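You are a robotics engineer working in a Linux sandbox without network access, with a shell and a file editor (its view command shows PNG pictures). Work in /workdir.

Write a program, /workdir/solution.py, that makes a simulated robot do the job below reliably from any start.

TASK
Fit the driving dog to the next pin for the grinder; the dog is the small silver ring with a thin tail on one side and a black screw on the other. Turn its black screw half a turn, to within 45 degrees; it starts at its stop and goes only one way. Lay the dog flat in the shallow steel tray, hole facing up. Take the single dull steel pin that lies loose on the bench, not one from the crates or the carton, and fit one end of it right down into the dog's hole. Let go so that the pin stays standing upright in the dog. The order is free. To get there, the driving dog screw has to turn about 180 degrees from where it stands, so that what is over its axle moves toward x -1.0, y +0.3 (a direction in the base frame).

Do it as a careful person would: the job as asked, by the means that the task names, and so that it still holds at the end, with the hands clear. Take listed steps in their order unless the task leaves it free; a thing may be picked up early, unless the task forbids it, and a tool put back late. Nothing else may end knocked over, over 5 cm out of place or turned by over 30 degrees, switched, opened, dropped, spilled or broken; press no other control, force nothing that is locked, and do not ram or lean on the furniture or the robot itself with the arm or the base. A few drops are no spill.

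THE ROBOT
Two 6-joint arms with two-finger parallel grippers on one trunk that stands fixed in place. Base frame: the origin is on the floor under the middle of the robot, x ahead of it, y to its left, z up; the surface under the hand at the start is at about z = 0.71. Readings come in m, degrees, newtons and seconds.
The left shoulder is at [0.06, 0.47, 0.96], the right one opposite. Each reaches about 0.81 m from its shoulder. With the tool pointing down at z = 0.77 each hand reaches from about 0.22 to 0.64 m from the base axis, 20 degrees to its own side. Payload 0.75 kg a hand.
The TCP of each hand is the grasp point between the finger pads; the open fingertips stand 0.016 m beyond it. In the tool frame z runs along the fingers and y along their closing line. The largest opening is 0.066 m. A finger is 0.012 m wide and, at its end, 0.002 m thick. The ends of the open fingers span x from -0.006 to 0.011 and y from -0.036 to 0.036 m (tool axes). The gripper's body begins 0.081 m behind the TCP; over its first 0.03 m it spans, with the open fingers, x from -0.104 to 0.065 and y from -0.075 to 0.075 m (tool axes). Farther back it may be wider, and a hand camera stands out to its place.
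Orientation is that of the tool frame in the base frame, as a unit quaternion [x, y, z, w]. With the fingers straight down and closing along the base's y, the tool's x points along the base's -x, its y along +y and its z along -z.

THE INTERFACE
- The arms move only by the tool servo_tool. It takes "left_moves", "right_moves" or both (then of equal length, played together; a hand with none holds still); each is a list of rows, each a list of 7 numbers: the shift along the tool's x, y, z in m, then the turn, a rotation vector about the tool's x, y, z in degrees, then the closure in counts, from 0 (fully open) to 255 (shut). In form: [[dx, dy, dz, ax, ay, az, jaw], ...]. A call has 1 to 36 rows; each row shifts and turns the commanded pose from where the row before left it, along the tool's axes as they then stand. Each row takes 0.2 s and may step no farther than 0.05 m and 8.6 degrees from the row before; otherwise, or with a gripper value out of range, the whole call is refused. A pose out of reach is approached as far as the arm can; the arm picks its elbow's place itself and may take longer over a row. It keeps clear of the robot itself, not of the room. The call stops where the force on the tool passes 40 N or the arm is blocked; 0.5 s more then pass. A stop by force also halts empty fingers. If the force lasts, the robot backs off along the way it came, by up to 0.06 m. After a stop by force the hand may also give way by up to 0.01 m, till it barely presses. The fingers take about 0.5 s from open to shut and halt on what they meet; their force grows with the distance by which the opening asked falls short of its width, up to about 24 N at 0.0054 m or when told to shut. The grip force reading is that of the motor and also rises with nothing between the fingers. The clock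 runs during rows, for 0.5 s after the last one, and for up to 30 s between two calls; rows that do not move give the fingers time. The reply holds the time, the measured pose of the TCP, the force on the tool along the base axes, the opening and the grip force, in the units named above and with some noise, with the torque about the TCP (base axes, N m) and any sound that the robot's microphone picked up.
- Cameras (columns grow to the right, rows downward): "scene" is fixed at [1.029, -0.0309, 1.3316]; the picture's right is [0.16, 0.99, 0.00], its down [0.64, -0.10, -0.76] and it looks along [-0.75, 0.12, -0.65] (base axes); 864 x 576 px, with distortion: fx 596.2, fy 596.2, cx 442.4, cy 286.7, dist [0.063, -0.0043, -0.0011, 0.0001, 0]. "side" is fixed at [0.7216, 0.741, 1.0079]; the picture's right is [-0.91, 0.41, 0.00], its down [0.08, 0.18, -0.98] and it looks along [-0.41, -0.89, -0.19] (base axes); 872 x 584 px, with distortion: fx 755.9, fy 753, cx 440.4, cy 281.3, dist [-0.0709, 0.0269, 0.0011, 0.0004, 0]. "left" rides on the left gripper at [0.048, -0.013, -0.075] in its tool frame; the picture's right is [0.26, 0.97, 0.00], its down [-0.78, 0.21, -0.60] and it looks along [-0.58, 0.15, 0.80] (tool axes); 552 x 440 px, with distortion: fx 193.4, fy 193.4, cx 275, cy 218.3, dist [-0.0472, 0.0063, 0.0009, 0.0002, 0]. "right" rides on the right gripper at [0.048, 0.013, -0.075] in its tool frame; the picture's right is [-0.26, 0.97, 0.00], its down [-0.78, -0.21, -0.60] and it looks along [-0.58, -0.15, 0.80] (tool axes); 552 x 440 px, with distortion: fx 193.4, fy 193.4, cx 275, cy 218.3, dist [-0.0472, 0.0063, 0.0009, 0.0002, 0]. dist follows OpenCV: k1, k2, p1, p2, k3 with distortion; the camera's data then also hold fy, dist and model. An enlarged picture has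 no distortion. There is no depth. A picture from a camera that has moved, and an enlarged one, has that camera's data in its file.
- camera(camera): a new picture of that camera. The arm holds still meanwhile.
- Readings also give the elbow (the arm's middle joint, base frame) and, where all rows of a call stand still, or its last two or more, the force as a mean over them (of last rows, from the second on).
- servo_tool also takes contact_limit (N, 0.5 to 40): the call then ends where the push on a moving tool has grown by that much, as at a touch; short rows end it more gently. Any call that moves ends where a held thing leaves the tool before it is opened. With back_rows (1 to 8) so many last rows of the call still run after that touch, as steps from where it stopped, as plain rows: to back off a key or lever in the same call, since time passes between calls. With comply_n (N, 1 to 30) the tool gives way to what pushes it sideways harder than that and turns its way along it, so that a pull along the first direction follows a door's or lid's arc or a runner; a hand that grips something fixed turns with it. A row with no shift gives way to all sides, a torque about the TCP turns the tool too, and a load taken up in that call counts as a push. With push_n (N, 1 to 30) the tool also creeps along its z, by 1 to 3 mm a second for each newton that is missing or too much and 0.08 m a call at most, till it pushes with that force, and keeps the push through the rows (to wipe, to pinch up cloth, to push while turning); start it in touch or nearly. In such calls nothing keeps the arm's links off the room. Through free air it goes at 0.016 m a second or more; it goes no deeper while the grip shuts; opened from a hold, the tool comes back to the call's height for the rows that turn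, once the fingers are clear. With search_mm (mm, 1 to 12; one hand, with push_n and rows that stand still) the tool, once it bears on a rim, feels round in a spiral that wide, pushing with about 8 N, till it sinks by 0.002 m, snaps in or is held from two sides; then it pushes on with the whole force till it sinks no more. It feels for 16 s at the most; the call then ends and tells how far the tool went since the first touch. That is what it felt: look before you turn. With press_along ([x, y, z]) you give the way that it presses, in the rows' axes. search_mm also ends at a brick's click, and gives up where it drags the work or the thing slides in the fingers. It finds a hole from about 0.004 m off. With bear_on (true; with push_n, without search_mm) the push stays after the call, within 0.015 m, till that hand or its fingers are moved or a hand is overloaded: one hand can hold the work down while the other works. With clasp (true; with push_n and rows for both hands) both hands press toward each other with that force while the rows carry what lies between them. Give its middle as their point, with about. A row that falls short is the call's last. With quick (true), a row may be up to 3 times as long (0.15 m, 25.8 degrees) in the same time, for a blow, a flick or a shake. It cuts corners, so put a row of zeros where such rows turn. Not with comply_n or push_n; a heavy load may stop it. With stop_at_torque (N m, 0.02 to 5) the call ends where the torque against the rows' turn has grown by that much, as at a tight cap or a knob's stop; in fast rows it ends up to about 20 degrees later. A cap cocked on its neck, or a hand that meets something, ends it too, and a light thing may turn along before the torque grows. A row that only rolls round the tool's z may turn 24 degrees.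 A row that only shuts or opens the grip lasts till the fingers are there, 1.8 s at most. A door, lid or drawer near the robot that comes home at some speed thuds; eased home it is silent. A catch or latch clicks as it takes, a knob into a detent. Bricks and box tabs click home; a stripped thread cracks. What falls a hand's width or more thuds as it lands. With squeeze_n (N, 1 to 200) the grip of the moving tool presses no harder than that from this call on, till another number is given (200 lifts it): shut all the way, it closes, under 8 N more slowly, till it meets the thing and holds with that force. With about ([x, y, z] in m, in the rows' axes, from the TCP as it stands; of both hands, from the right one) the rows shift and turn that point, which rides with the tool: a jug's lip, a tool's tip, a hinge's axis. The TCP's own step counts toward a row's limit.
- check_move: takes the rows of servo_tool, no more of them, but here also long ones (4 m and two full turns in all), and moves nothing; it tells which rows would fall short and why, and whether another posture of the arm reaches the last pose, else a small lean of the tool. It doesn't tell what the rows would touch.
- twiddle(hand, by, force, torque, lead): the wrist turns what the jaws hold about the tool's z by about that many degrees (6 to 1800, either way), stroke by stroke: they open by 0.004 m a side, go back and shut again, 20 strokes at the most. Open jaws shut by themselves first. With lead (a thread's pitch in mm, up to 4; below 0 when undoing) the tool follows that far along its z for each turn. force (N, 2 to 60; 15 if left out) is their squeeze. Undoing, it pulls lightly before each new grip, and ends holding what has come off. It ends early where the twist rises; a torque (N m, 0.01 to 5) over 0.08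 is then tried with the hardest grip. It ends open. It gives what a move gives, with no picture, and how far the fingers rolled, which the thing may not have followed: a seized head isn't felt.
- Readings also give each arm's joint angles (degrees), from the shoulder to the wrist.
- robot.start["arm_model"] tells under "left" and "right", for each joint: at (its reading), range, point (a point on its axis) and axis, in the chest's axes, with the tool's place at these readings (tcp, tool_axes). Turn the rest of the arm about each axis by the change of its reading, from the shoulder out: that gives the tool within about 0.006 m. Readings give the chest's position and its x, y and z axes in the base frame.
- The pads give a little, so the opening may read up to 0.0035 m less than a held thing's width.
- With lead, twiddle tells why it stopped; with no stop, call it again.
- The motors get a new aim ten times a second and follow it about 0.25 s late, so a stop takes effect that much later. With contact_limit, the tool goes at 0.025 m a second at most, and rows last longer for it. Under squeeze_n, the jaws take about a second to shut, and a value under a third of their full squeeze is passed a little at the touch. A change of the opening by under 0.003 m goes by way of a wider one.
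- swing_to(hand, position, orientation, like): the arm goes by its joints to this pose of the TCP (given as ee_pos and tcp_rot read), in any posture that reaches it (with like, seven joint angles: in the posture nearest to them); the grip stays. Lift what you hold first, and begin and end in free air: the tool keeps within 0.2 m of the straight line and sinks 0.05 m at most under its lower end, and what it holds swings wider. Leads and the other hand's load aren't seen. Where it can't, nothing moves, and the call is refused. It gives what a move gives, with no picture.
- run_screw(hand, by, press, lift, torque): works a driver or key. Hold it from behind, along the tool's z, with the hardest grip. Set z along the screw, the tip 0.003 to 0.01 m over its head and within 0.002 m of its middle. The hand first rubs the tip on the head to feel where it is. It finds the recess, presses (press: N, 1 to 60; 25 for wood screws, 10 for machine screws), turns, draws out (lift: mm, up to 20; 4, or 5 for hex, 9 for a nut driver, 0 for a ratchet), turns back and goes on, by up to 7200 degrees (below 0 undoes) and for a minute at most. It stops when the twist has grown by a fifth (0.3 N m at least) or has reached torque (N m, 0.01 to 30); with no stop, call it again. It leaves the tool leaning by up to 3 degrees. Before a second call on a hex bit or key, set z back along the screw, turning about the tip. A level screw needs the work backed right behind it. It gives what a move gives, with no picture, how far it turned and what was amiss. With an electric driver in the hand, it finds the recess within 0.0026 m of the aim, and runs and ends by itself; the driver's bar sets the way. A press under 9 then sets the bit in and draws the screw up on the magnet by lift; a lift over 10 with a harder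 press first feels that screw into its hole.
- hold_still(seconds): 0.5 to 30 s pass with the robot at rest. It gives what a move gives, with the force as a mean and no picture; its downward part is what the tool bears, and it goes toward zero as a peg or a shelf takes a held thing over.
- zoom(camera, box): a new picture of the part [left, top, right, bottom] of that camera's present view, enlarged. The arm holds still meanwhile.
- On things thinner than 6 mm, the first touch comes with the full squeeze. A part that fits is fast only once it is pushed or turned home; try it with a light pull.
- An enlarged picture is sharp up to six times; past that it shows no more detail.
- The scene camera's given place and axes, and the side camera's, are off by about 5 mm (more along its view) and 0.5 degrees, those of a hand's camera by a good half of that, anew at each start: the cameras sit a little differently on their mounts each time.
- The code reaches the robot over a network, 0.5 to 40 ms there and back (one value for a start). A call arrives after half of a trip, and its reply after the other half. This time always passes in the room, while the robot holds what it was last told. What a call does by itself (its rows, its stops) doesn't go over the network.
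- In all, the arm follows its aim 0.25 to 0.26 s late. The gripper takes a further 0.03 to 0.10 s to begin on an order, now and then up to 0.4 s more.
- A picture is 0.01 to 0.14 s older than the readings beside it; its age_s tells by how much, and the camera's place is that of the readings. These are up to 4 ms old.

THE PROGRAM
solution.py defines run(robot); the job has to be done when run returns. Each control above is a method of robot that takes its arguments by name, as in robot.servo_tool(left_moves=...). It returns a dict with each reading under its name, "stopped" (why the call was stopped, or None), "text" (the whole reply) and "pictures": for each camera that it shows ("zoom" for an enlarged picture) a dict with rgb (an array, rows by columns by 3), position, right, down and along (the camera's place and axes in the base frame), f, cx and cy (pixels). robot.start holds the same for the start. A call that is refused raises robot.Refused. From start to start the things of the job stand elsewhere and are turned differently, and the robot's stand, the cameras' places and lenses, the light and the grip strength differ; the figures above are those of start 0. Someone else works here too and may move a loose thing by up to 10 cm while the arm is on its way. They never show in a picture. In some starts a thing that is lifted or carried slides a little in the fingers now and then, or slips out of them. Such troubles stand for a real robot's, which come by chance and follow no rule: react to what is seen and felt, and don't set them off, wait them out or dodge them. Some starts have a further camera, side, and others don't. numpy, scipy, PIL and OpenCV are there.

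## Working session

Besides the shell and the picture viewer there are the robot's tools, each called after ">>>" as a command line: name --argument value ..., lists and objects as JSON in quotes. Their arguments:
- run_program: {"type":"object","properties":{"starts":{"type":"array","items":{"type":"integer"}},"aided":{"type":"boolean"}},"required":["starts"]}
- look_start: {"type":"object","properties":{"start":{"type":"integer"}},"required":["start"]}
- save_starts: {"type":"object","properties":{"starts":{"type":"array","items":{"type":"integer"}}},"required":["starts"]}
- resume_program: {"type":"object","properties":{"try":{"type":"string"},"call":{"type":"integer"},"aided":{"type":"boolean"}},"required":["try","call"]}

Start 0 reads:
time: 0.0
left_ee_pos: [0.4266, 0.3034, 1.0242]
left_tcp_rot: [0.0, 1.0, 0.003, -0.003]
left_wrist_force: [1.0, 0.0, 0.7]
left_torque: [-0.01, 0.04, 0.0]
left_opening: 0.066
left_grasp_force: 0.1
left_joint angles: [24.5, 8.9, 0.0, 85.6, -0.1, 86.0, 24.5]
left_elbow: [0.1561, 0.426, 1.247]
right_ee_pos: [0.3952, -0.1362, 0.9541]
right_tcp_rot: [0.0, 1.0, -0.005, -0.003]
right_wrist_force: [-0.1, -0.4, -0.1]
right_torque: [-0.06, 0.01, -0.01]
right_opening: 0.066
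right_grasp_force: 0.1
right_joint angles: [44.9, 24.8, 0.0, 75.5, -0.1, 80.3, 44.9]
right_elbow: [0.1871, -0.343, 1.2071]
chest position: [-0.0001, 0.0002, 0.9601]
chest axes: [[1.0, 0.0, 0.0], [0.0, 1.0, 0.0], [0.0, 0.0, 1.0]]
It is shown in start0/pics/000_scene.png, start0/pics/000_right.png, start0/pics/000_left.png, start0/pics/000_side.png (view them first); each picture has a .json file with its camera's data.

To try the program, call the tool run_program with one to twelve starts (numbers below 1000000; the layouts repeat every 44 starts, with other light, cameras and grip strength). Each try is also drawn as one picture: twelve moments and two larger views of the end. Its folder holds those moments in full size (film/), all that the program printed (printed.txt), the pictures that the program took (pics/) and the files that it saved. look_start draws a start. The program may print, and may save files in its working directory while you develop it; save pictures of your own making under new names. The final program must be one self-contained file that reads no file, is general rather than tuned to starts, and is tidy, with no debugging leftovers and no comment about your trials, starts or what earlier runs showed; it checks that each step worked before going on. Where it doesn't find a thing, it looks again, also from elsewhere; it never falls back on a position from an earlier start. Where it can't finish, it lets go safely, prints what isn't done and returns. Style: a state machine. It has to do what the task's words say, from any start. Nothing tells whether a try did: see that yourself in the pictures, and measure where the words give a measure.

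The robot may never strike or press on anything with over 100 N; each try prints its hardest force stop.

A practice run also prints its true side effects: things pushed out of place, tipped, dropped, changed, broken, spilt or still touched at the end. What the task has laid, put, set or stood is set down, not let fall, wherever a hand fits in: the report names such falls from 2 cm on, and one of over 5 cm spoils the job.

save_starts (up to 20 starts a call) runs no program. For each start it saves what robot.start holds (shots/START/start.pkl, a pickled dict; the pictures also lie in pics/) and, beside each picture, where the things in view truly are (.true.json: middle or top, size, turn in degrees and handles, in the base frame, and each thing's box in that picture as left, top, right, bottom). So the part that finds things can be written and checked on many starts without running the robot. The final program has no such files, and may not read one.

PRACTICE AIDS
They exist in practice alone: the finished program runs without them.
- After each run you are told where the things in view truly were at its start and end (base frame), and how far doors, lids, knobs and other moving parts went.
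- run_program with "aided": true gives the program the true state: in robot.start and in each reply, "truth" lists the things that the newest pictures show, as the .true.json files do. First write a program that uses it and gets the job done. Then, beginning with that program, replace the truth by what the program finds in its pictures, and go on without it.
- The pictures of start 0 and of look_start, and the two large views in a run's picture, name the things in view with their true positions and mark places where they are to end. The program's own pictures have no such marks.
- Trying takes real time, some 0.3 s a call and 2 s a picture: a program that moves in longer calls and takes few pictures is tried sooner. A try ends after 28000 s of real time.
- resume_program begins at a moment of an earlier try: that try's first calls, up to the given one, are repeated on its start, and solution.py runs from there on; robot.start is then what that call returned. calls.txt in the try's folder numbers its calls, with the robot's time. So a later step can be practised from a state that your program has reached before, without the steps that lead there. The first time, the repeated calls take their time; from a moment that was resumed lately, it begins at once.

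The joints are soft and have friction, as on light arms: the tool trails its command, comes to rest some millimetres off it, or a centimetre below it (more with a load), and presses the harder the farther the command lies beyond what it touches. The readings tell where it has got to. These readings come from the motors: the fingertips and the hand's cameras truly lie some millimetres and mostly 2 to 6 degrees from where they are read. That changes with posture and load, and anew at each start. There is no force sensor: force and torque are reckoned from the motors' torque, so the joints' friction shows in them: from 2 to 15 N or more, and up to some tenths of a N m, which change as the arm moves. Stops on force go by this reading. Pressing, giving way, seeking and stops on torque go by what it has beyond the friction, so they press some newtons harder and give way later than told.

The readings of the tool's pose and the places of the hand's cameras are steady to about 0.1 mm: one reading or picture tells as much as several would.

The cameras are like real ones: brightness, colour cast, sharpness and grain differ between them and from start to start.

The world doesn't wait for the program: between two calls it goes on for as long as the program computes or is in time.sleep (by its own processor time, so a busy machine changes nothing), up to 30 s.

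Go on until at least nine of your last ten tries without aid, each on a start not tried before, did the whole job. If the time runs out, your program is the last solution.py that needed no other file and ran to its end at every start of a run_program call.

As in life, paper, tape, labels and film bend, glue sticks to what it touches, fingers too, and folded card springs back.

```bash
cd /workdir; ls -laR . | head -50; cat start0/pics/*.json; nproc; free -g; python3 -c "import cv2,numpy,scipy;print(cv2.__version__,numpy.__version__,scipy.__version__)"
```

```text
.:
total 16
drwxr-xr-x  4 agent agent 4096 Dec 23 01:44 .
drwxr-xr-x 22 root  root  4096 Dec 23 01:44 ..
drwxr-xr-x  2 agent agent 4096 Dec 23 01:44 pics
drwxr-xr-x  3 agent agent 4096 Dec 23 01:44 start0

./pics:
total 8
drwxr-xr-x 2 agent agent 4096 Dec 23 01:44 .
drwxr-xr-x 4 agent agent 4096 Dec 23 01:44 ..

./start0:
total 12
drwxr-xr-x 3 agent agent 4096 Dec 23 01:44 .
drwxr-xr-x 4 agent agent 4096 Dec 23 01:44 ..
drwxr-xr-x 2 agent agent 4096 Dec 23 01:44 pics

./start0/pics:
total 1748
drwxr-xr-x 2 agent agent   4096 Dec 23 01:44 .
drwxr-xr-x 3 agent agent   4096 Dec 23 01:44 ..
-rw-r--r-- 1 agent agent    275 Jan  1  1970 000_left.json
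-rw-r--r-- 1 agent agent 260025 Jan  1  1970 000_left.png
-rw-r--r-- 1 agent agent    277 Jan  1  1970 000_right.json
-rw-r--r-- 1 agent agent 300689 Jan  1  1970 000_right.png
-rw-r--r-- 1 agent agent    275 Jan  1  1970 000_scene.json
-rw-r--r-- 1 agent agent 590922 Jan  1  1970 000_scene.png
-rw-r--r-- 1 agent agent    275 Jan  1  1970 000_side.json
-rw-r--r-- 1 agent agent 604756 Jan  1  1970 000_side.png
{"position": [0.3787, 0.2904, 1.0999], "right": [-0.2553, 0.9668, 0.007], "down": [0.7784, 0.2013, 0.5946], "along": [0.5734, 0.1572, -0.8041], "f": 193.4, "cx": 275.0, "cy": 218.3, "fy": 193.4, "dist": [-0.0472, 0.0063, 0.0009, 0.0002, 0], "model": "radial", "age_s": 0.028}{"position": [0.3482, -0.123, 1.0279], "right": [0.2568, 0.9664, -0.0087], "down": [0.7776, -0.2012, 0.5957], "along": [0.574, -0.1597, -0.8031], "f": 193.4, "cx": 275.0, "cy": 218.3, "fy": 193.4, "dist": [-0.0472, 0.0063, 0.0009, 0.0002, 0], "model": "radial", "age_s": 0.045}{"position": [1.029, -0.0309, 1.3316], "right": [0.1577, 0.9875, 0.0], "down": [0.6422, -0.1025, -0.7597], "along": [-0.7502, 0.1198, -0.6503], "f": 596.2, "cx": 442.4, "cy": 286.7, "fy": 596.2, "dist": [0.063, -0.0043, -0.0011, 0.0001, 0], "model": "radial", "age_s": 0.038}{"position": [0.7216, 0.741, 1.0079], "right": [-0.9101, 0.4144, 0.0], "down": [0.0802, 0.1762, -0.9811], "along": [-0.4066, -0.8929, -0.1936], "f": 755.9, "cx": 440.4, "cy": 281.3, "fy": 753.0, "dist": [-0.0709, 0.0269, 0.0011, 0.0004, 0], "model": "radial", "age_s": 0.047}2
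               total        used        free      shared  buff/cache   available
Mem:               3           0           3           0           0           3
Swap:              0           0           0
4.12.0 2.3.5 1.16.1
```

View /workdir/start0/pics/000_scene.png

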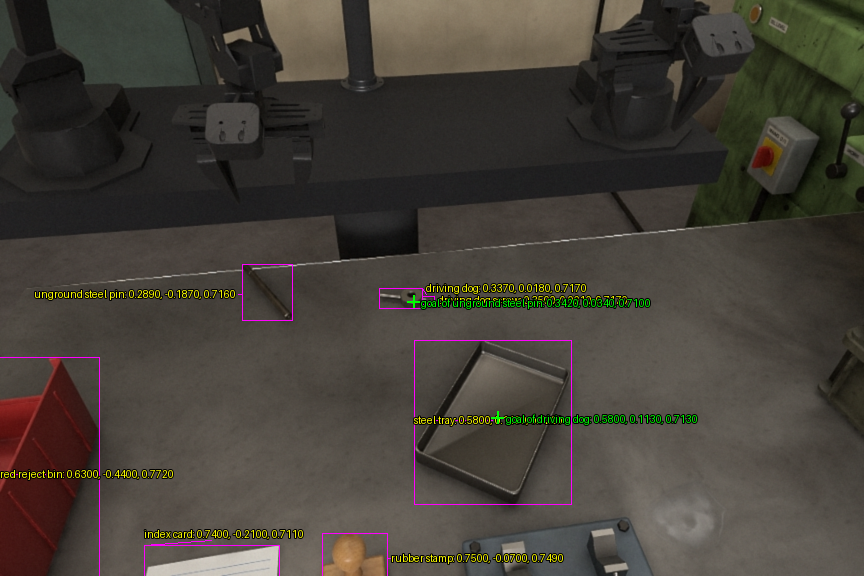

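View /workdir/start0/pics/000_right.png

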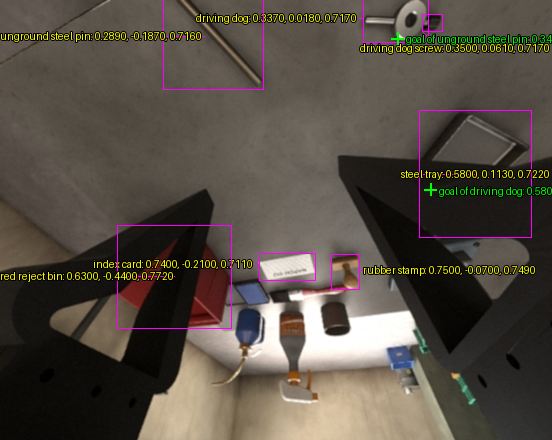

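View /workdir/start0/pics/000_left.png

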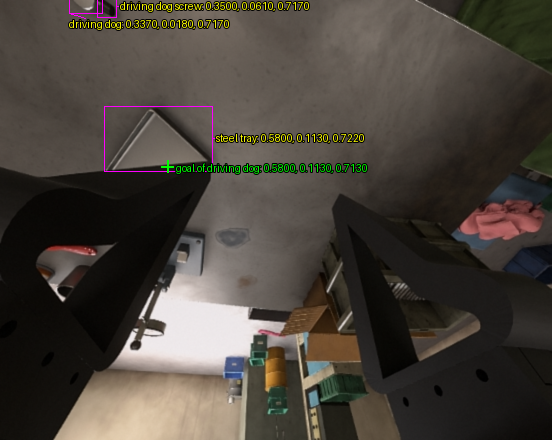

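View /workdir/start0/pics/000_side.png

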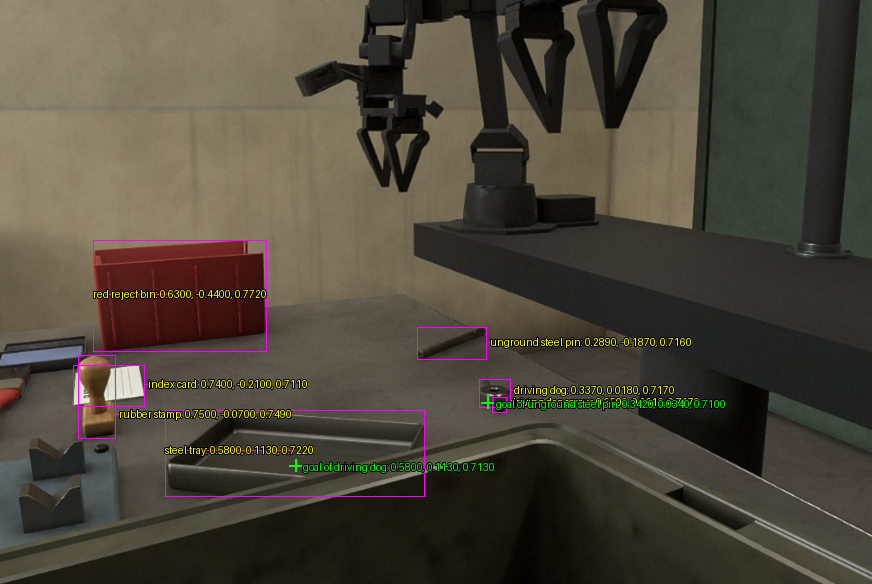

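>>> save_starts --starts '[0,1,2,3,4,5,6,7,8,9,10,11,12,13,14,15,16,17,18,19]'

```text
shots/0: start.pkl, pics/000_scene.true.json, pics/000_right.true.json, pics/000_left.true.json, pics/000_side.true.json
shots/1: start.pkl, pics/000_scene.true.json, pics/000_right.true.json, pics/000_left.true.json, pics/000_side.true.json
shots/2: start.pkl, pics/000_scene.true.json, pics/000_right.true.json, pics/000_left.true.json, pics/000_side.true.json
shots/3: start.pkl, pics/000_scene.true.json, pics/000_right.true.json, pics/000_left.true.json, pics/000_side.true.json
shots/4: start.pkl, pics/000_scene.true.json, pics/000_right.true.json, pics/000_left.true.json, pics/000_side.true.json
shots/5: start.pkl, pics/000_scene.true.json, pics/000_right.true.json, pics/000_left.true.json, pics/000_side.true.json
shots/6: start.pkl, pics/000_scene.true.json, pics/000_right.true.json, pics/000_left.true.json, pics/000_side.true.json
shots/7: start.pkl, pics/000_scene.true.json, pics/000_right.true.json, pics/000_left.true.json, pics/000_side.true.json
shots/8: start.pkl, pics/000_scene.true.json, pics/000_right.true.json, pics/000_left.true.json, pics/000_side.true.json
shots/9: start.pkl, pics/000_scene.true.json, pics/000_right.true.json, pics/000_left.true.json, pics/000_side.true.json
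shots/10: start.pkl, pics/000_scene.true.json, pics/000_right.true.json, pics/000_left.true.json, pics/000_side.true.json
shots/11: start.pkl, pics/000_scene.true.json, pics/000_right.true.json, pics/000_left.true.json, pics/000_side.true.json
shots/12: start.pkl, pics/000_scene.true.json, pics/000_right.true.json, pics/000_left.true.json, pics/000_side.true.json
shots/13: start.pkl, pics/000_scene.true.json, pics/000_right.true.json, pics/000_left.true.json, pics/000_side.true.json
shots/14: start.pkl, pics/000_scene.true.json, pics/000_right.true.json, pics/000_left.true.json, pics/000_side.true.json
shots/15: start.pkl, pics/000_scene.true.json, pics/000_right.true.json, pics/000_left.true.json, pics/000_side.true.json
shots/16: start.pkl, pics/000_scene.true.json, pics/000_right.true.json, pics/000_left.true.json, pics/000_side.true.json
shots/17: start.pkl, pics/000_scene.true.json, pics/000_right.true.json, pics/000_left.true.json, pics/000_side.true.json
shots/18: start.pkl, pics/000_scene.true.json, pics/000_right.true.json, pics/000_left.true.json, pics/000_side.true.json
shots/19: start.pkl, pics/000_scene.true.json, pics/000_right.true.json, pics/000_left.true.json, pics/000_side.true.json
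```

>>> save_starts --starts '[20,21,22,23,24,25,26,27,28,29,30,31,32,33,34,35,36,37,38,39]'

```text
shots/20: start.pkl, pics/000_scene.true.json, pics/000_right.true.json, pics/000_left.true.json, pics/000_side.true.json
shots/21: start.pkl, pics/000_scene.true.json, pics/000_right.true.json, pics/000_left.true.json, pics/000_side.true.json
shots/22: start.pkl, pics/000_scene.true.json, pics/000_right.true.json, pics/000_left.true.json, pics/000_side.true.json
shots/23: start.pkl, pics/000_scene.true.json, pics/000_right.true.json, pics/000_left.true.json, pics/000_side.true.json
shots/24: start.pkl, pics/000_scene.true.json, pics/000_right.true.json, pics/000_left.true.json, pics/000_side.true.json
shots/25: start.pkl, pics/000_scene.true.json, pics/000_right.true.json, pics/000_left.true.json, pics/000_side.true.json
shots/26: start.pkl, pics/000_scene.true.json, pics/000_right.true.json, pics/000_left.true.json, pics/000_side.true.json
shots/27: start.pkl, pics/000_scene.true.json, pics/000_right.true.json, pics/000_left.true.json, pics/000_side.true.json
shots/28: start.pkl, pics/000_scene.true.json, pics/000_right.true.json, pics/000_left.true.json, pics/000_side.true.json
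shots/29: start.pkl, pics/000_scene.true.json, pics/000_right.true.json, pics/000_left.true.json, pics/000_side.true.json
shots/30: start.pkl, pics/000_scene.true.json, pics/000_right.true.json, pics/000_left.true.json, pics/000_side.true.json
shots/31: start.pkl, pics/000_scene.true.json, pics/000_right.true.json, pics/000_left.true.json, pics/000_side.true.json
shots/32: start.pkl, pics/000_scene.true.json, pics/000_right.true.json, pics/000_left.true.json, pics/000_side.true.json
shots/33: start.pkl, pics/000_scene.true.json, pics/000_right.true.json, pics/000_left.true.json, pics/000_side.true.json
shots/34: start.pkl, pics/000_scene.true.json, pics/000_right.true.json, pics/000_left.true.json, pics/000_side.true.json
shots/35: start.pkl, pics/000_scene.true.json, pics/000_right.true.json, pics/000_left.true.json, pics/000_side.true.json
shots/36: start.pkl, pics/000_scene.true.json, pics/000_right.true.json, pics/000_left.true.json, pics/000_side.true.json
shots/37: start.pkl, pics/000_scene.true.json, pics/000_right.true.json, pics/000_left.true.json, pics/000_side.true.json
shots/38: start.pkl, pics/000_scene.true.json, pics/000_right.true.json, pics/000_left.true.json, pics/000_side.true.json
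shots/39: start.pkl, pics/000_scene.true.json, pics/000_right.true.json, pics/000_left.true.json, pics/000_side.true.json
```

>>> save_starts --starts '[40,41,42,43,44,45,46,47]'

```text
shots/40: start.pkl, pics/000_scene.true.json, pics/000_right.true.json, pics/000_left.true.json, pics/000_side.true.json
shots/41: start.pkl, pics/000_scene.true.json, pics/000_right.true.json, pics/000_left.true.json, pics/000_side.true.json
shots/42: start.pkl, pics/000_scene.true.json, pics/000_right.true.json, pics/000_left.true.json, pics/000_side.true.json
shots/43: start.pkl, pics/000_scene.true.json, pics/000_right.true.json, pics/000_left.true.json, pics/000_side.true.json
shots/44: start.pkl, pics/000_scene.true.json, pics/000_right.true.json, pics/000_left.true.json, pics/000_side.true.json
shots/45: start.pkl, pics/000_scene.true.json, pics/000_right.true.json, pics/000_left.true.json, pics/000_side.true.json
shots/46: start.pkl, pics/000_scene.true.json, pics/000_right.true.json, pics/000_left.true.json, pics/000_side.true.json
shots/47: start.pkl, pics/000_scene.true.json, pics/000_right.true.json, pics/000_left.true.json, pics/000_side.true.json
```

```bash
cd /workdir; ls shots/0 shots/0/pics; cat shots/0/pics/000_scene.true.json; echo; python3 -c "
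import pickle,pprint
d=pickle.load(open('shots/0/start.pkl','rb'))
for k,v in d.items():
    if k=='pictures':
        for c,p in v.items(): print(c,{a:(b if a!='rgb' else b.shape) for a,b in p.items()})
    else: print(k); pprint.pprint(v,width=200)
"
```

```text
shots/0:
pics
start.pkl

shots/0/pics:
000_left.json
000_left.png
000_left.true.json
000_right.json
000_right.png
000_right.true.json
000_scene.json
000_scene.png
000_scene.true.json
000_side.json
000_side.png
000_side.true.json
{"time_s": 0.0, "things": [{"name": "driving dog screw", "centre": [0.35, 0.061, 0.717], "handles": [[0.35, 0.062, 0.717]], "moves": "turns", "axis": [-0.29, -0.96, 0.0], "pivot": [0.35, 0.061, 0.717], "now": 0.0, "shut_open": [0.0, 450.0], "box": [422, 296, 434, 304]}, {"name": "driving dog", "centre": [0.337, 0.018, 0.717], "size": [0.067, 0.034, 0.014], "yaw": 73.0, "tilt": 0, "foot_top_z": [0.71, 0.724], "box": [379, 288, 422, 308]}, {"name": "steel tray", "top": [0.58, 0.113, 0.713], "size": [0.186, 0.116], "yaw": -35.0}, {"name": "unground steel pin", "centre": [0.289, -0.187, 0.716], "size": [0.15, 0.012, 0.012], "yaw": -151.0, "tilt": 0, "foot_top_z": [0.71, 0.722], "box": [242, 264, 292, 320]}, {"name": "driving dog bore", "top": [0.342, 0.034, 0.71], "size": [0.013, 0.013], "yaw": 53.0}, {"name": "steel tray", "centre": [0.58, 0.113, 0.722], "size": [0.2, 0.13, 0.025], "yaw": -35.0, "tilt": 0, "foot_top_z": [0.71, 0.735], "box": [414, 340, 571, 504]}, {"name": "rubber stamp", "centre": [0.75, -0.07, 0.749], "size": [0.062, 0.032, 0.078], "yaw": 90.0, "tilt": 0, "foot_top_z": [0.71, 0.788], "handles": [[0.75, -0.07, 0.771]], "box": [322, 533, 387, 580]}, {"name": "index card", "centre": [0.74, -0.21, 0.711], "size": [0.127, 0.076, 0.002], "yaw": -90.0, "tilt": 0, "foot_top_z":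 [0.71, 0.712], "box": [144, 545, 279, 583]}, {"name": "red reject bin", "centre": [0.63, -0.44, 0.772], "size": [0.15, 0.235, 0.125], "yaw": -90.0, "tilt": 0, "foot_top_z": [0.71, 0.835], "handles": [[0.516, -0.44, 0.775]], "box": [-9, 357, 99, 587]}]}
stopped
None
text
('time: 0.0\n'
 'left_ee_pos: [0.4266, 0.3034, 1.0242]\n'
 'left_tcp_rot: [0.0, 1.0, 0.003, -0.003]\n'
 'left_wrist_force: [1.0, 0.0, 0.7]\n'
 'left_torque: [-0.01, 0.04, 0.0]\n'
 'left_opening: 0.066\n'
 'left_grasp_force: 0.1\n'
 'left_joint angles: [24.5, 8.9, 0.0, 85.6, -0.1, 86.0, 24.5]\n'
 'left_elbow: [0.1561, 0.426, 1.247]\n'
 'right_ee_pos: [0.3952, -0.1362, 0.9541]\n'
 'right_tcp_rot: [0.0, 1.0, -0.005, -0.003]\n'
 'right_wrist_force: [-0.1, -0.4, -0.1]\n'
 'right_torque: [-0.06, 0.01, -0.01]\n'
 'right_opening: 0.066\n'
 'right_grasp_force: 0.1\n'
 'right_joint angles: [44.9, 24.8, 0.0, 75.5, -0.1, 80.3, 44.9]\n'
 'right_elbow: [0.1871, -0.343, 1.2071]\n'
 'chest position: [-0.0001, 0.0002, 0.9601]\n'
 'chest axes: [[1.0, 0.0, 0.0], [0.0, 1.0, 0.0], [0.0, 0.0, 1.0]]')
time
0.0
left_ee_pos
[0.4266, 0.3034, 1.0242]
left_tcp_rot
[0.0, 1.0, 0.003, -0.003]
left_wrist_force
[1.0, 0.0, 0.7]
left_torque
[-0.01, 0.04, 0.0]
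left_opening
0.066
left_grasp_force
0.1
left_joint angles
[24.5, 8.9, 0.0, 85.6, -0.1, 86.0, 24.5]
left_elbow
[0.1561, 0.426, 1.247]
right_ee_pos
[0.3952, -0.1362, 0.9541]
right_tcp_rot
[0.0, 1.0, -0.005, -0.003]
right_wrist_force
[-0.1, -0.4, -0.1]
right_torque
[-0.06, 0.01, -0.01]
right_opening
0.066
right_grasp_force
0.1
right_joint angles
[44.9, 24.8, 0.0, 75.5, -0.1, 80.3, 44.9]
right_elbow
[0.1871, -0.343, 1.2071]
chest position
[-0.0001, 0.0002, 0.9601]
chest axes
[[1.0, 0.0, 0.0], [0.0, 1.0, 0.0], [0.0, 0.0, 1.0]]
scene {'position': array([ 1.029 , -0.0309,  1.3316]), 'right': array([0.1577, 0.9875, 0.    ]), 'down': array([ 0.6422, -0.1025, -0.7597]), 'along': array([-0.7502,  0.1198, -0.6503]), 'f': 596.2, 'cx': 442.4, 'cy': 286.7, 'fy': 596.2, 'dist': array([ 0.063 , -0.0043, -0.0011,  0.0001,  0.    ]), 'model': 'radial', 'age_s': 0.038, 'rgb': (576, 864, 3)}
right {'position': array([ 0.3482, -0.123 ,  1.0279]), 'right': array([ 0.2568,  0.9664, -0.0087]), 'down': array([ 0.7776, -0.2012,  0.5957]), 'along': array([ 0.574 , -0.1597, -0.8031]), 'f': 193.4, 'cx': 275.0, 'cy': 218.3, 'fy': 193.4, 'dist': array([-0.0472,  0.0063,  0.0009,  0.0002,  0.    ]), 'model': 'radial', 'age_s': 0.045, 'rgb': (440, 552, 3)}
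left {'position': array([0.3787, 0.2904, 1.0999]), 'right': array([-0.2553,  0.9668,  0.007 ]), 'down': array([0.7784, 0.2013, 0.5946]), 'along': array([ 0.5734,  0.1572, -0.8041]), 'f': 193.4, 'cx': 275.0, 'cy': 218.3, 'fy': 193.4, 'dist': array([-0.0472,  0.0063,  0.0009,  0.0002,  0.    ]), 'model': 'radial', 'age_s': 0.028, 'rgb': (440, 552, 3)}
side {'position': array([0.7216, 0.741 , 1.0079]), 'right': array([-0.9101,  0.4144,  0.    ]), 'down': array([ 0.0802,  0.1762, -0.9811]), 'along': array([-0.4066, -0.8929, -0.1936]), 'f': 755.9, 'cx': 440.4, 'cy': 281.3, 'fy': 753.0, 'dist': array([-0.0709,  0.0269,  0.0011,  0.0004,  0.    ]), 'model': 'radial', 'age_s': 0.047, 'rgb': (584, 872, 3)}
arm_model
{'left': {'at': [24.52, 8.87, 0.0, 85.57, -0.13, 86.03, 24.48],
          'axis': [[0.0, 0.0, -1.0], [0.4151, 0.9098, 0.0], [0.0, 0.0, 0.0], [0.4151, 0.9098, 0.0], [-0.907, 0.4138, 0.0775], [0.4152, 0.9097, 0.0022], [0.0066, -0.0054, 1.0]],
          'point': [[0.06, 0.47, -0.0481], [0.06, 0.47, 0.0], [0.06, 0.47, 0.0], [0.1556, 0.4264, 0.2872], [0.337, 0.3436, 0.2717], [0.4278, 0.3022, 0.264], [0.4271, 0.3028, 0.1592]],
          'range': [[-175.0, 175.0], [-104.0, 70.0], [0.0, 0.0], [2.0, 178.0], [-175.0, 175.0], [-105.0, 126.0], [-175.0, 175.0]],
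          'slides': [False, False, False, False, False, False, False],
          'tcp': [0.4265, 0.3033, 0.0642],
          'tool_axes': [[-1.0, 0.0001, 0.0058], [0.0001, 1.0, 0.0054], [-0.0058, 0.0054, -1.0]]},
 'right': {'at': [44.92, 24.77, 0.0, 75.53, -0.11, 80.28, 44.9],
           'axis': [[0.0, 0.0, 1.0], [-0.7061, 0.7081, 0.0], [0.0, 0.0, 0.0], [-0.7061, 0.7081, 0.0], [0.6967, 0.6947, -0.1789], [-0.7064, 0.7078, -0.0019], [-0.0058, -0.0085, -0.9999]],
           'point': [[0.06, -0.47, -0.048], [0.06, -0.47, 0.0], [0.06, -0.47, 0.0], [0.1873, -0.3431, 0.2474], [0.3266, -0.2041, 0.2117], [0.3963, -0.1346, 0.1938], [0.3957, -0.1355, 0.089]],
           'range': [[-175.0, 175.0], [-104.0, 70.0], [0.0, 0.0], [2.0, 178.0], [-175.0, 175.0], [-105.0, 126.0], [-175.0, 175.0]],
           'slides': [False, False, False, False, False, False, False],
           'tcp': [0.3952, -0.1363, -0.006],
           'tool_axes': [[-1.0, 0.0001, 0.005], [0.0001, 1.0, -0.0085], [-0.005, -0.0085, -1.0]]}}
```

```bash
cd /workdir; cat > tools_list.py <<'E'
import json,pickle,glob,numpy as np
for s in range(48):
    d=pickle.load(open(f'shots/{s}/start.pkl','rb'))
    T={}
    for f in glob.glob(f'shots/{s}/pics/*.true.json'):
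        for t in json.load(open(f))['things']:
            T[t['name']+('_top' if 'top' in t else '')]=t
    sc=[t['name'] for t in json.load(open(f'shots/{s}/pics/000_scene.true.json'))['things']]
    g=T.get
    dog,scr,pin,tr=g('driving dog'),g('driving dog screw'),g('unground steel pin'),g('steel tray')
    print(s,'dog',dog['centre'],dog['yaw'],dog['size'],dog['tilt'],'scr',scr['axis'],scr['now'],scr['shut_open'],'pin',pin['centre'],pin['yaw'],pin['size'],'tray',tr['centre'],tr['yaw'],tr['size'],list(d['pictures']),np.round(d['pictures']['scene']['position'],2), d['chest position'], len(T))
E
python3 tools_list.py
python3 -c "
import cv2,numpy as np
for k in range(4):
    ims=[cv2.resize(cv2.imread(f'shots/{s}/pics/000_scene.png'),(576,384),interpolation=cv2.INTER_AREA) for s in range(12*k,12*k+12)]
    cv2.imwrite(f'pics/m{k}.png',np.vstack([np.hstack(ims[i*3:i*3+3]) for i in range(4)]))
"
```

```text
0 dog [0.337, 0.018, 0.717] 73.0 [0.067, 0.034, 0.014] 0 scr [-0.29, -0.96, 0.0] 0.0 [0.0, 450.0] pin [0.289, -0.187, 0.716] -151.0 [0.15, 0.012, 0.012] tray [0.58, 0.113, 0.722] -35.0 [0.2, 0.13, 0.025] ['scene', 'right', 'left', 'side'] [ 1.03 -0.03  1.33] [-0.0001, 0.0002, 0.9601] 9
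1 dog [0.483, -0.126, 0.717] 100.0 [0.067, 0.034, 0.014] 0 scr [0.17, -0.99, 0.0] 0.0 [0.0, 450.0] pin [0.382, -0.31, 0.716] -135.0 [0.15, 0.012, 0.012] tray [0.621, -0.311, 0.722] -39.0 [0.2, 0.13, 0.025] ['scene', 'right', 'left', 'side'] [ 0.94 -0.31  1.49] [0.0001, -0.0, 0.9599] 9
2 dog [0.406, 0.136, 0.717] -134.0 [0.067, 0.034, 0.014] 0 scr [0.69, 0.72, 0.0] 0.0 [0.0, 450.0] pin [0.485, -0.083, 0.716] 18.0 [0.15, 0.012, 0.012] tray [0.631, 0.21, 0.722] -139.0 [0.2, 0.13, 0.025] ['scene', 'right', 'left', 'side'] [1.07 0.17 1.34] [0.0001, 0.0001, 0.9601] 7
3 dog [0.398, 0.072, 0.717] -132.0 [0.067, 0.034, 0.014] 0 scr [0.66, 0.75, 0.0] 0.0 [0.0, 450.0] pin [0.603, -0.071, 0.716] 170.0 [0.15, 0.012, 0.012] tray [0.6, 0.252, 0.722] -152.0 [0.2, 0.13, 0.025] ['scene', 'right', 'left', 'side'] [1.4  0.2  1.65] [0.0, 0.0, 0.9598] 12
4 dog [0.312, -0.002, 0.717] -89.0 [0.067, 0.034, 0.014] 0 scr [-0.01, 1.0, 0.0] 0.0 [0.0, 450.0] pin [0.368, -0.128, 0.716] -36.0 [0.15, 0.012, 0.012] tray [0.556, -0.002, 0.722] -171.0 [0.2, 0.13, 0.025] ['scene', 'right', 'left', 'side'] [-0.06  0.45  1.25] [0.0002, -0.0, 0.96] 10
5 dog [0.282, -0.018, 0.717] 84.0 [0.067, 0.034, 0.014] 0 scr [-0.1, -1.0, 0.0] 0.0 [0.0, 450.0] pin [0.344, -0.149, 0.716] -120.0 [0.15, 0.012, 0.012] tray [0.569, -0.139, 0.722] -141.0 [0.2, 0.13, 0.025] ['scene', 'right', 'left', 'side'] [ 0.94 -0.21  1.48] [0.0, -0.0, 0.9601] 8
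6 dog [0.311, -0.093, 0.717] -102.0 [0.067, 0.034, 0.014] 0 scr [0.21, 0.98, 0.0] 0.0 [0.0, 450.0] pin [0.331, -0.262, 0.716] 59.0 [0.15, 0.012, 0.012] tray [0.542, -0.025, 0.722] 130.0 [0.2, 0.13, 0.025] ['scene', 'right', 'left', 'side'] [ 1.06 -0.78  1.5 ] [-0.0002, 0.0002, 0.9601] 8
7 dog [0.386, -0.013, 0.717] 45.0 [0.067, 0.034, 0.014] 0 scr [-0.71, -0.71, 0.0] 0.0 [0.0, 450.0] pin [0.382, -0.183, 0.716] 44.0 [0.15, 0.012, 0.012] tray [0.596, 0.0, 0.722] -107.0 [0.2, 0.13, 0.025] ['scene', 'right', 'left', 'side'] [0.9  0.03 1.45] [-0.0001, -0.0, 0.96] 7
8 dog [0.364, 0.126, 0.717] -96.0 [0.067, 0.034, 0.014] 0 scr [0.1, 1.0, 0.0] 0.0 [0.0, 450.0] pin [0.486, -0.025, 0.716] -135.0 [0.15, 0.012, 0.012] tray [0.604, 0.175, 0.722] 155.0 [0.2, 0.13, 0.025] ['scene', 'right', 'left', 'side'] [ 0.78 -0.26  1.54] [-0.0001, -0.0001, 0.96] 9
9 dog [0.443, 0.021, 0.717] -157.0 [0.067, 0.034, 0.014] 0 scr [0.92, 0.4, 0.0] 0.0 [0.0, 450.0] pin [0.593, -0.116, 0.716] -75.0 [0.15, 0.012, 0.012] tray [0.642, 0.212, 0.722] -136.0 [0.2, 0.13, 0.025] ['scene', 'right', 'left', 'side'] [ 1.07 -0.13  1.5 ] [-0.0001, -0.0002, 0.9601] 9
10 dog [0.267, 0.034, 0.717] 76.0 [0.067, 0.034, 0.014] 0 scr [-0.24, -0.97, 0.0] 0.0 [0.0, 450.0] pin [0.429, -0.178, 0.716] -4.0 [0.15, 0.012, 0.012] tray [0.519, 0.03, 0.722] 91.0 [0.2, 0.13, 0.025] ['scene', 'right', 'left', 'side'] [ 0.74 -0.14  1.51] [0.0002, 0.0, 0.9602] 9
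11 dog [0.379, -0.125, 0.717] 2.0 [0.067, 0.034, 0.014] 0 scr [-1.0, -0.03, 0.0] 0.0 [0.0, 450.0] pin [0.325, -0.25, 0.716] 32.0 [0.15, 0.012, 0.012] tray [0.537, -0.06, 0.722] -172.0 [0.2, 0.13, 0.025] ['scene', 'right', 'left', 'side'] [ 0.82 -0.25  1.47] [-0.0001, 0.0001, 0.9601] 12
12 dog [0.311, -0.016, 0.717] 80.0 [0.067, 0.034, 0.014] 0 scr [-0.17, -0.99, 0.0] 0.0 [0.0, 450.0] pin [0.238, -0.189, 0.716] -97.0 [0.15, 0.012, 0.012] tray [0.508, -0.029, 0.722] 175.0 [0.2, 0.13, 0.025] ['scene', 'right', 'left', 'side'] [ 0.97 -0.03  1.32] [0.0, 0.0002, 0.9599] 8
13 dog [0.431, 0.039, 0.717] 57.0 [0.067, 0.034, 0.014] 0 scr [-0.55, -0.84, 0.0] 0.0 [0.0, 450.0] pin [0.364, -0.149, 0.716] 100.0 [0.15, 0.012, 0.012] tray [0.616, -0.174, 0.722] -149.0 [0.2, 0.13, 0.025] ['scene', 'right', 'left', 'side'] [ 1.16 -0.19  1.29] [0.0, 0.0, 0.9599] 8
14 dog [0.303, 0.139, 0.717] 9.0 [0.067, 0.034, 0.014] 0 scr [-0.99, -0.16, 0.0] 0.0 [0.0, 450.0] pin [0.284, -0.152, 0.716] -116.0 [0.15, 0.012, 0.012] tray [0.537, 0.041, 0.722] 17.0 [0.2, 0.13, 0.025] ['scene', 'right', 'left', 'side'] [-0.08  0.41  1.38] [-0.0, 0.0, 0.9598] 8
15 dog [0.289, -0.07, 0.717] -27.0 [0.067, 0.034, 0.014] 0 scr [-0.89, 0.46, 0.0] 0.0 [0.0, 450.0] pin [0.357, -0.254, 0.716] 29.0 [0.15, 0.012, 0.012] tray [0.502, -0.071, 0.722] 44.0 [0.2, 0.13, 0.025] ['scene', 'right', 'left', 'side'] [ 1.   -0.53  1.73] [-0.0001, -0.0002, 0.9601] 10
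16 dog [0.327, -0.002, 0.717] -90.0 [0.067, 0.034, 0.014] 0 scr [0.0, 1.0, 0.0] 0.0 [0.0, 450.0] pin [0.285, -0.18, 0.716] -135.0 [0.15, 0.012, 0.012] tray [0.498, -0.025, 0.722] -159.0 [0.2, 0.13, 0.025] ['scene', 'right', 'left', 'side'] [ 0.86 -0.04  1.45] [0.0001, -0.0001, 0.9601] 7
17 dog [0.291, -0.054, 0.717] -102.0 [0.067, 0.034, 0.014] 0 scr [0.2, 0.98, 0.0] 0.0 [0.0, 450.0] pin [0.371, -0.149, 0.716] 11.0 [0.15, 0.012, 0.012] tray [0.482, 0.008, 0.722] -173.0 [0.2, 0.13, 0.025] ['scene', 'right', 'left', 'side'] [ 0.84 -0.46  1.36] [0.0001, -0.0001, 0.96] 8
18 dog [0.381, -0.165, 0.717] 103.0 [0.067, 0.034, 0.014] 0 scr [0.23, -0.97, 0.0] 0.0 [0.0, 450.0] pin [0.327, -0.283, 0.716] 6.0 [0.15, 0.012, 0.012] tray [0.557, -0.183, 0.722] 76.0 [0.2, 0.13, 0.025] ['scene', 'right', 'left', 'side'] [1.05 0.05 1.26] [-0.0001, -0.0001, 0.96] 9
19 dog [0.314, 0.075, 0.717] 87.0 [0.067, 0.034, 0.014] 0 scr [-0.05, -1.0, 0.0] 0.0 [0.0, 450.0] pin [0.435, -0.156, 0.716] 80.0 [0.15, 0.012, 0.012] tray [0.549, 0.06, 0.722] -48.0 [0.2, 0.13, 0.025] ['scene', 'right', 'left', 'side'] [ 0.72 -0.46  1.4 ] [-0.0, 0.0, 0.96] 8
20 dog [0.276, -0.03, 0.717] -32.0 [0.067, 0.034, 0.014] 0 scr [-0.85, 0.52, 0.0] 0.0 [0.0, 450.0] pin [0.367, -0.142, 0.716] -131.0 [0.15, 0.012, 0.012] tray [0.568, 0.083, 0.722] -110.0 [0.2, 0.13, 0.025] ['scene', 'right', 'left', 'side'] [ 1.11 -0.44  1.61] [0.0001, 0.0001, 0.9601] 9
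21 dog [0.432, 0.043, 0.717] 105.0 [0.067, 0.034, 0.014] 0 scr [0.27, -0.96, 0.0] 0.0 [0.0, 450.0] pin [0.305, -0.079, 0.716] 93.0 [0.15, 0.012, 0.012] tray [0.533, -0.191, 0.722] -134.0 [0.2, 0.13, 0.025] ['scene', 'right', 'left', 'side'] [ 1.16 -0.59  1.48] [0.0001, 0.0, 0.96] 9
22 dog [0.286, -0.021, 0.717] -35.0 [0.067, 0.034, 0.014] 0 scr [-0.82, 0.58, 0.0] 0.0 [0.0, 450.0] pin [0.304, -0.109, 0.716] -178.0 [0.15, 0.012, 0.012] tray [0.607, 0.068, 0.722] 114.0 [0.2, 0.13, 0.025] ['scene', 'right', 'left', 'side'] [ 1.   -0.1   1.39] [-0.0, -0.0, 0.9599] 9
23 dog [0.447, 0.011, 0.717] -83.0 [0.067, 0.034, 0.014] 0 scr [-0.13, 0.99, 0.0] 0.0 [0.0, 450.0] pin [0.564, 0.038, 0.716] 92.0 [0.15, 0.012, 0.012] tray [0.604, 0.293, 0.722] 165.0 [0.2, 0.13, 0.025] ['scene', 'right', 'left', 'side'] [1.15 0.28 1.29] [-0.0, 0.0, 0.9599] 7
24 dog [0.407, -0.079, 0.717] 140.0 [0.067, 0.034, 0.014] 0 scr [0.77, -0.64, 0.0] 0.0 [0.0, 450.0] pin [0.393, -0.271, 0.716] 77.0 [0.15, 0.012, 0.012] tray [0.593, -0.062, 0.722] -150.0 [0.2, 0.13, 0.025] ['scene', 'right', 'left', 'side'] [ 0.88 -0.6   1.37] [-0.0, 0.0, 0.96] 8
25 dog [0.53, -0.049, 0.717] 107.0 [0.067, 0.034, 0.014] 0 scr [0.29, -0.96, 0.0] 0.0 [0.0, 450.0] pin [0.369, -0.192, 0.716] -8.0 [0.15, 0.012, 0.012] tray [0.586, -0.269, 0.722] -180.0 [0.2, 0.13, 0.025] ['scene', 'right', 'left', 'side'] [1.04 0.3  1.28] [-0.0, 0.0, 0.9601] 12
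26 dog [0.403, 0.013, 0.717] 57.0 [0.067, 0.034, 0.014] 0 scr [-0.55, -0.84, 0.0] 0.0 [0.0, 450.0] pin [0.332, -0.22, 0.716] 99.0 [0.15, 0.012, 0.012] tray [0.577, -0.013, 0.722] 164.0 [0.2, 0.13, 0.025] ['scene', 'right', 'left', 'side'] [1.02 0.09 1.33] [-0.0002, -0.0001, 0.9598] 8
27 dog [0.305, -0.136, 0.717] -13.0 [0.067, 0.034, 0.014] 0 scr [-0.98, 0.22, 0.0] 0.0 [0.0, 450.0] pin [0.411, -0.233, 0.716] 104.0 [0.15, 0.012, 0.012] tray [0.557, -0.15, 0.722] -179.0 [0.2, 0.13, 0.025] ['scene', 'right', 'left', 'side'] [ 1.   -0.43  1.27] [-0.0, 0.0, 0.9599] 9
28 dog [0.369, 0.015, 0.717] 104.0 [0.067, 0.034, 0.014] 0 scr [0.25, -0.97, 0.0] 0.0 [0.0, 450.0] pin [0.328, -0.134, 0.716] 39.0 [0.15, 0.012, 0.012] tray [0.549, -0.011, 0.722] -112.0 [0.2, 0.13, 0.025] ['scene', 'right', 'left', 'side'] [ 0.86 -0.05  1.51] [0.0, -0.0001, 0.9601] 11
29 dog [0.26, 0.031, 0.717] 7.0 [0.067, 0.034, 0.014] 0 scr [-0.99, -0.12, 0.0] 0.0 [0.0, 450.0] pin [0.338, -0.168, 0.716] -84.0 [0.15, 0.012, 0.012] tray [0.486, -0.046, 0.722] 145.0 [0.2, 0.13, 0.025] ['scene', 'right', 'left', 'side'] [ 1.05 -0.39  1.67] [-0.0001, -0.0, 0.9599] 10
30 dog [0.417, 0.055, 0.717] -168.0 [0.067, 0.034, 0.014] 0 scr [0.98, 0.22, 0.0] 0.0 [0.0, 450.0] pin [0.497, -0.155, 0.716] 7.0 [0.15, 0.012, 0.012] tray [0.648, 0.069, 0.722] 122.0 [0.2, 0.13, 0.025] ['scene', 'right', 'left', 'side'] [0.96 0.29 1.43] [-0.0, 0.0, 0.9598] 8
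31 dog [0.439, 0.081, 0.717] -88.0 [0.067, 0.034, 0.014] 0 scr [-0.03, 1.0, 0.0] 0.0 [0.0, 450.0] pin [0.354, -0.111, 0.716] 77.0 [0.15, 0.012, 0.012] tray [0.548, -0.116, 0.722] 137.0 [0.2, 0.13, 0.025] ['scene', 'right', 'left', 'side'] [ 0.95 -0.18  1.45] [-0.0, 0.0, 0.9601] 8
32 dog [0.455, 0.074, 0.717] 152.0 [0.067, 0.034, 0.014] 0 scr [0.88, -0.47, 0.0] 0.0 [0.0, 450.0] pin [0.355, -0.096, 0.716] -97.0 [0.15, 0.012, 0.012] tray [0.632, 0.137, 0.722] 36.0 [0.2, 0.13, 0.025] ['scene', 'right', 'left', 'side'] [0.92 0.09 1.51] [0.0002, 0.0, 0.96] 8
33 dog [0.453, 0.098, 0.717] -96.0 [0.067, 0.034, 0.014] 0 scr [0.1, 0.99, 0.0] 0.0 [0.0, 450.0] pin [0.458, -0.047, 0.716] 30.0 [0.15, 0.012, 0.012] tray [0.576, 0.331, 0.722] -45.0 [0.2, 0.13, 0.025] ['scene', 'right', 'left', 'side'] [1.1  0.02 1.31] [0.0, 0.0, 0.9599] 9
34 dog [0.393, -0.046, 0.717] 127.0 [0.067, 0.034, 0.014] 0 scr [0.6, -0.8, 0.0] 0.0 [0.0, 450.0] pin [0.345, -0.134, 0.716] 158.0 [0.15, 0.012, 0.012] tray [0.619, -0.092, 0.722] -88.0 [0.2, 0.13, 0.025] ['scene', 'right', 'left', 'side'] [0.91 0.05 1.51] [-0.0001, -0.0002, 0.9601] 8
35 dog [0.27, -0.063, 0.717] 93.0 [0.067, 0.034, 0.014] 0 scr [0.05, -1.0, 0.0] 0.0 [0.0, 450.0] pin [0.29, -0.257, 0.716] -170.0 [0.15, 0.012, 0.012] tray [0.577, -0.047, 0.722] -9.0 [0.2, 0.13, 0.025] ['scene', 'right', 'left', 'side'] [-0.02 -0.45  1.54] [-0.0, -0.0001, 0.9599] 12
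36 dog [0.28, -0.059, 0.717] 71.0 [0.067, 0.034, 0.014] 0 scr [-0.33, -0.94, 0.0] 0.0 [0.0, 450.0] pin [0.428, -0.195, 0.716] 45.0 [0.15, 0.012, 0.012] tray [0.56, 0.029, 0.722] -154.0 [0.2, 0.13, 0.025] ['scene', 'right', 'left', 'side'] [ 0.94 -0.36  1.34] [-0.0, 0.0, 0.9599] 10
37 dog [0.313, 0.072, 0.717] 55.0 [0.067, 0.034, 0.014] 0 scr [-0.58, -0.82, 0.0] 0.0 [0.0, 450.0] pin [0.327, -0.133, 0.716] -10.0 [0.15, 0.012, 0.012] tray [0.581, -0.037, 0.722] 7.0 [0.2, 0.13, 0.025] ['scene', 'right', 'left', 'side'] [1.1  0.45 1.72] [-0.0001, 0.0001, 0.9601] 9
38 dog [0.413, 0.029, 0.717] 82.0 [0.067, 0.034, 0.014] 0 scr [-0.13, -0.99, 0.0] 0.0 [0.0, 450.0] pin [0.404, -0.122, 0.716] -115.0 [0.15, 0.012, 0.012] tray [0.59, 0.065, 0.722] 135.0 [0.2, 0.13, 0.025] ['scene', 'right', 'left', 'side'] [0.89 0.18 1.46] [0.0, 0.0001, 0.96] 8
39 dog [0.47, -0.105, 0.717] 58.0 [0.067, 0.034, 0.014] 0 scr [-0.53, -0.85, 0.0] 0.0 [0.0, 450.0] pin [0.402, -0.272, 0.716] 72.0 [0.15, 0.012, 0.012] tray [0.636, -0.066, 0.722] 160.0 [0.2, 0.13, 0.025] ['scene', 'right', 'left', 'side'] [ 1.02 -0.49  1.26] [-0.0001, -0.0, 0.96] 12
40 dog [0.23, -0.048, 0.717] -16.0 [0.067, 0.034, 0.014] 0 scr [-0.96, 0.28, 0.0] 0.0 [0.0, 450.0] pin [0.375, -0.222, 0.716] 180.0 [0.15, 0.012, 0.012] tray [0.494, -0.067, 0.722] 6.0 [0.2, 0.13, 0.025] ['scene', 'right', 'left', 'side'] [ 0.81 -0.08  1.48] [-0.0, 0.0, 0.9598] 10
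41 dog [0.448, 0.027, 0.717] 71.0 [0.067, 0.034, 0.014] 0 scr [-0.33, -0.95, 0.0] 0.0 [0.0, 450.0] pin [0.288, -0.19, 0.716] 62.0 [0.15, 0.012, 0.012] tray [0.503, -0.184, 0.722] 36.0 [0.2, 0.13, 0.025] ['scene', 'right', 'left', 'side'] [ 0.73 -0.4   1.46] [0.0001, -0.0001, 0.9601] 10
42 dog [0.317, -0.015, 0.717] 85.0 [0.067, 0.034, 0.014] 0 scr [-0.09, -1.0, 0.0] 0.0 [0.0, 450.0] pin [0.32, -0.18, 0.716] 143.0 [0.15, 0.012, 0.012] tray [0.562, -0.05, 0.722] -5.0 [0.2, 0.13, 0.025] ['scene', 'right', 'left', 'side'] [0.73 0.48 1.37] [0.0001, -0.0, 0.9599] 7
43 dog [0.396, 0.077, 0.717] 76.0 [0.067, 0.034, 0.014] 0 scr [-0.25, -0.97, 0.0] 0.0 [0.0, 450.0] pin [0.294, -0.099, 0.716] 124.0 [0.15, 0.012, 0.012] tray [0.552, 0.067, 0.722] 15.0 [0.2, 0.13, 0.025] ['scene', 'right', 'left', 'side'] [0.83 0.22 1.48] [-0.0, 0.0, 0.9602] 8
44 dog [0.337, 0.018, 0.717] 73.0 [0.067, 0.034, 0.014] 0 scr [-0.29, -0.96, 0.0] 0.0 [0.0, 450.0] pin [0.289, -0.187, 0.716] -151.0 [0.15, 0.012, 0.012] tray [0.58, 0.113, 0.722] -35.0 [0.2, 0.13, 0.025] ['scene', 'right', 'left', 'side'] [1.19 0.16 1.67] [-0.0001, -0.0001, 0.96] 8
45 dog [0.483, -0.126, 0.717] 100.0 [0.067, 0.034, 0.014] 0 scr [0.17, -0.99, 0.0] 0.0 [0.0, 450.0] pin [0.382, -0.31, 0.716] -135.0 [0.15, 0.012, 0.012] tray [0.621, -0.311, 0.722] -39.0 [0.2, 0.13, 0.025] ['scene', 'right', 'left', 'side'] [0.95 0.27 1.3 ] [-0.0, -0.0, 0.9598] 10
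46 dog [0.406, 0.136, 0.717] -134.0 [0.067, 0.034, 0.014] 0 scr [0.69, 0.72, 0.0] 0.0 [0.0, 450.0] pin [0.485, -0.083, 0.716] 18.0 [0.15, 0.012, 0.012] tray [0.631, 0.21, 0.722] -139.0 [0.2, 0.13, 0.025] ['scene', 'right', 'left', 'side'] [ 0.7  -0.47  1.38] [0.0001, -0.0001, 0.9601] 8
47 dog [0.398, 0.072, 0.717] -132.0 [0.067, 0.034, 0.014] 0 scr [0.66, 0.75, 0.0] 0.0 [0.0, 450.0] pin [0.603, -0.071, 0.716] 170.0 [0.15, 0.012, 0.012] tray [0.6, 0.252, 0.722] -152.0 [0.2, 0.13, 0.025] ['scene', 'right', 'left', 'side'] [1.1  0.16 1.47] [0.0002, 0.0001, 0.96] 7
```

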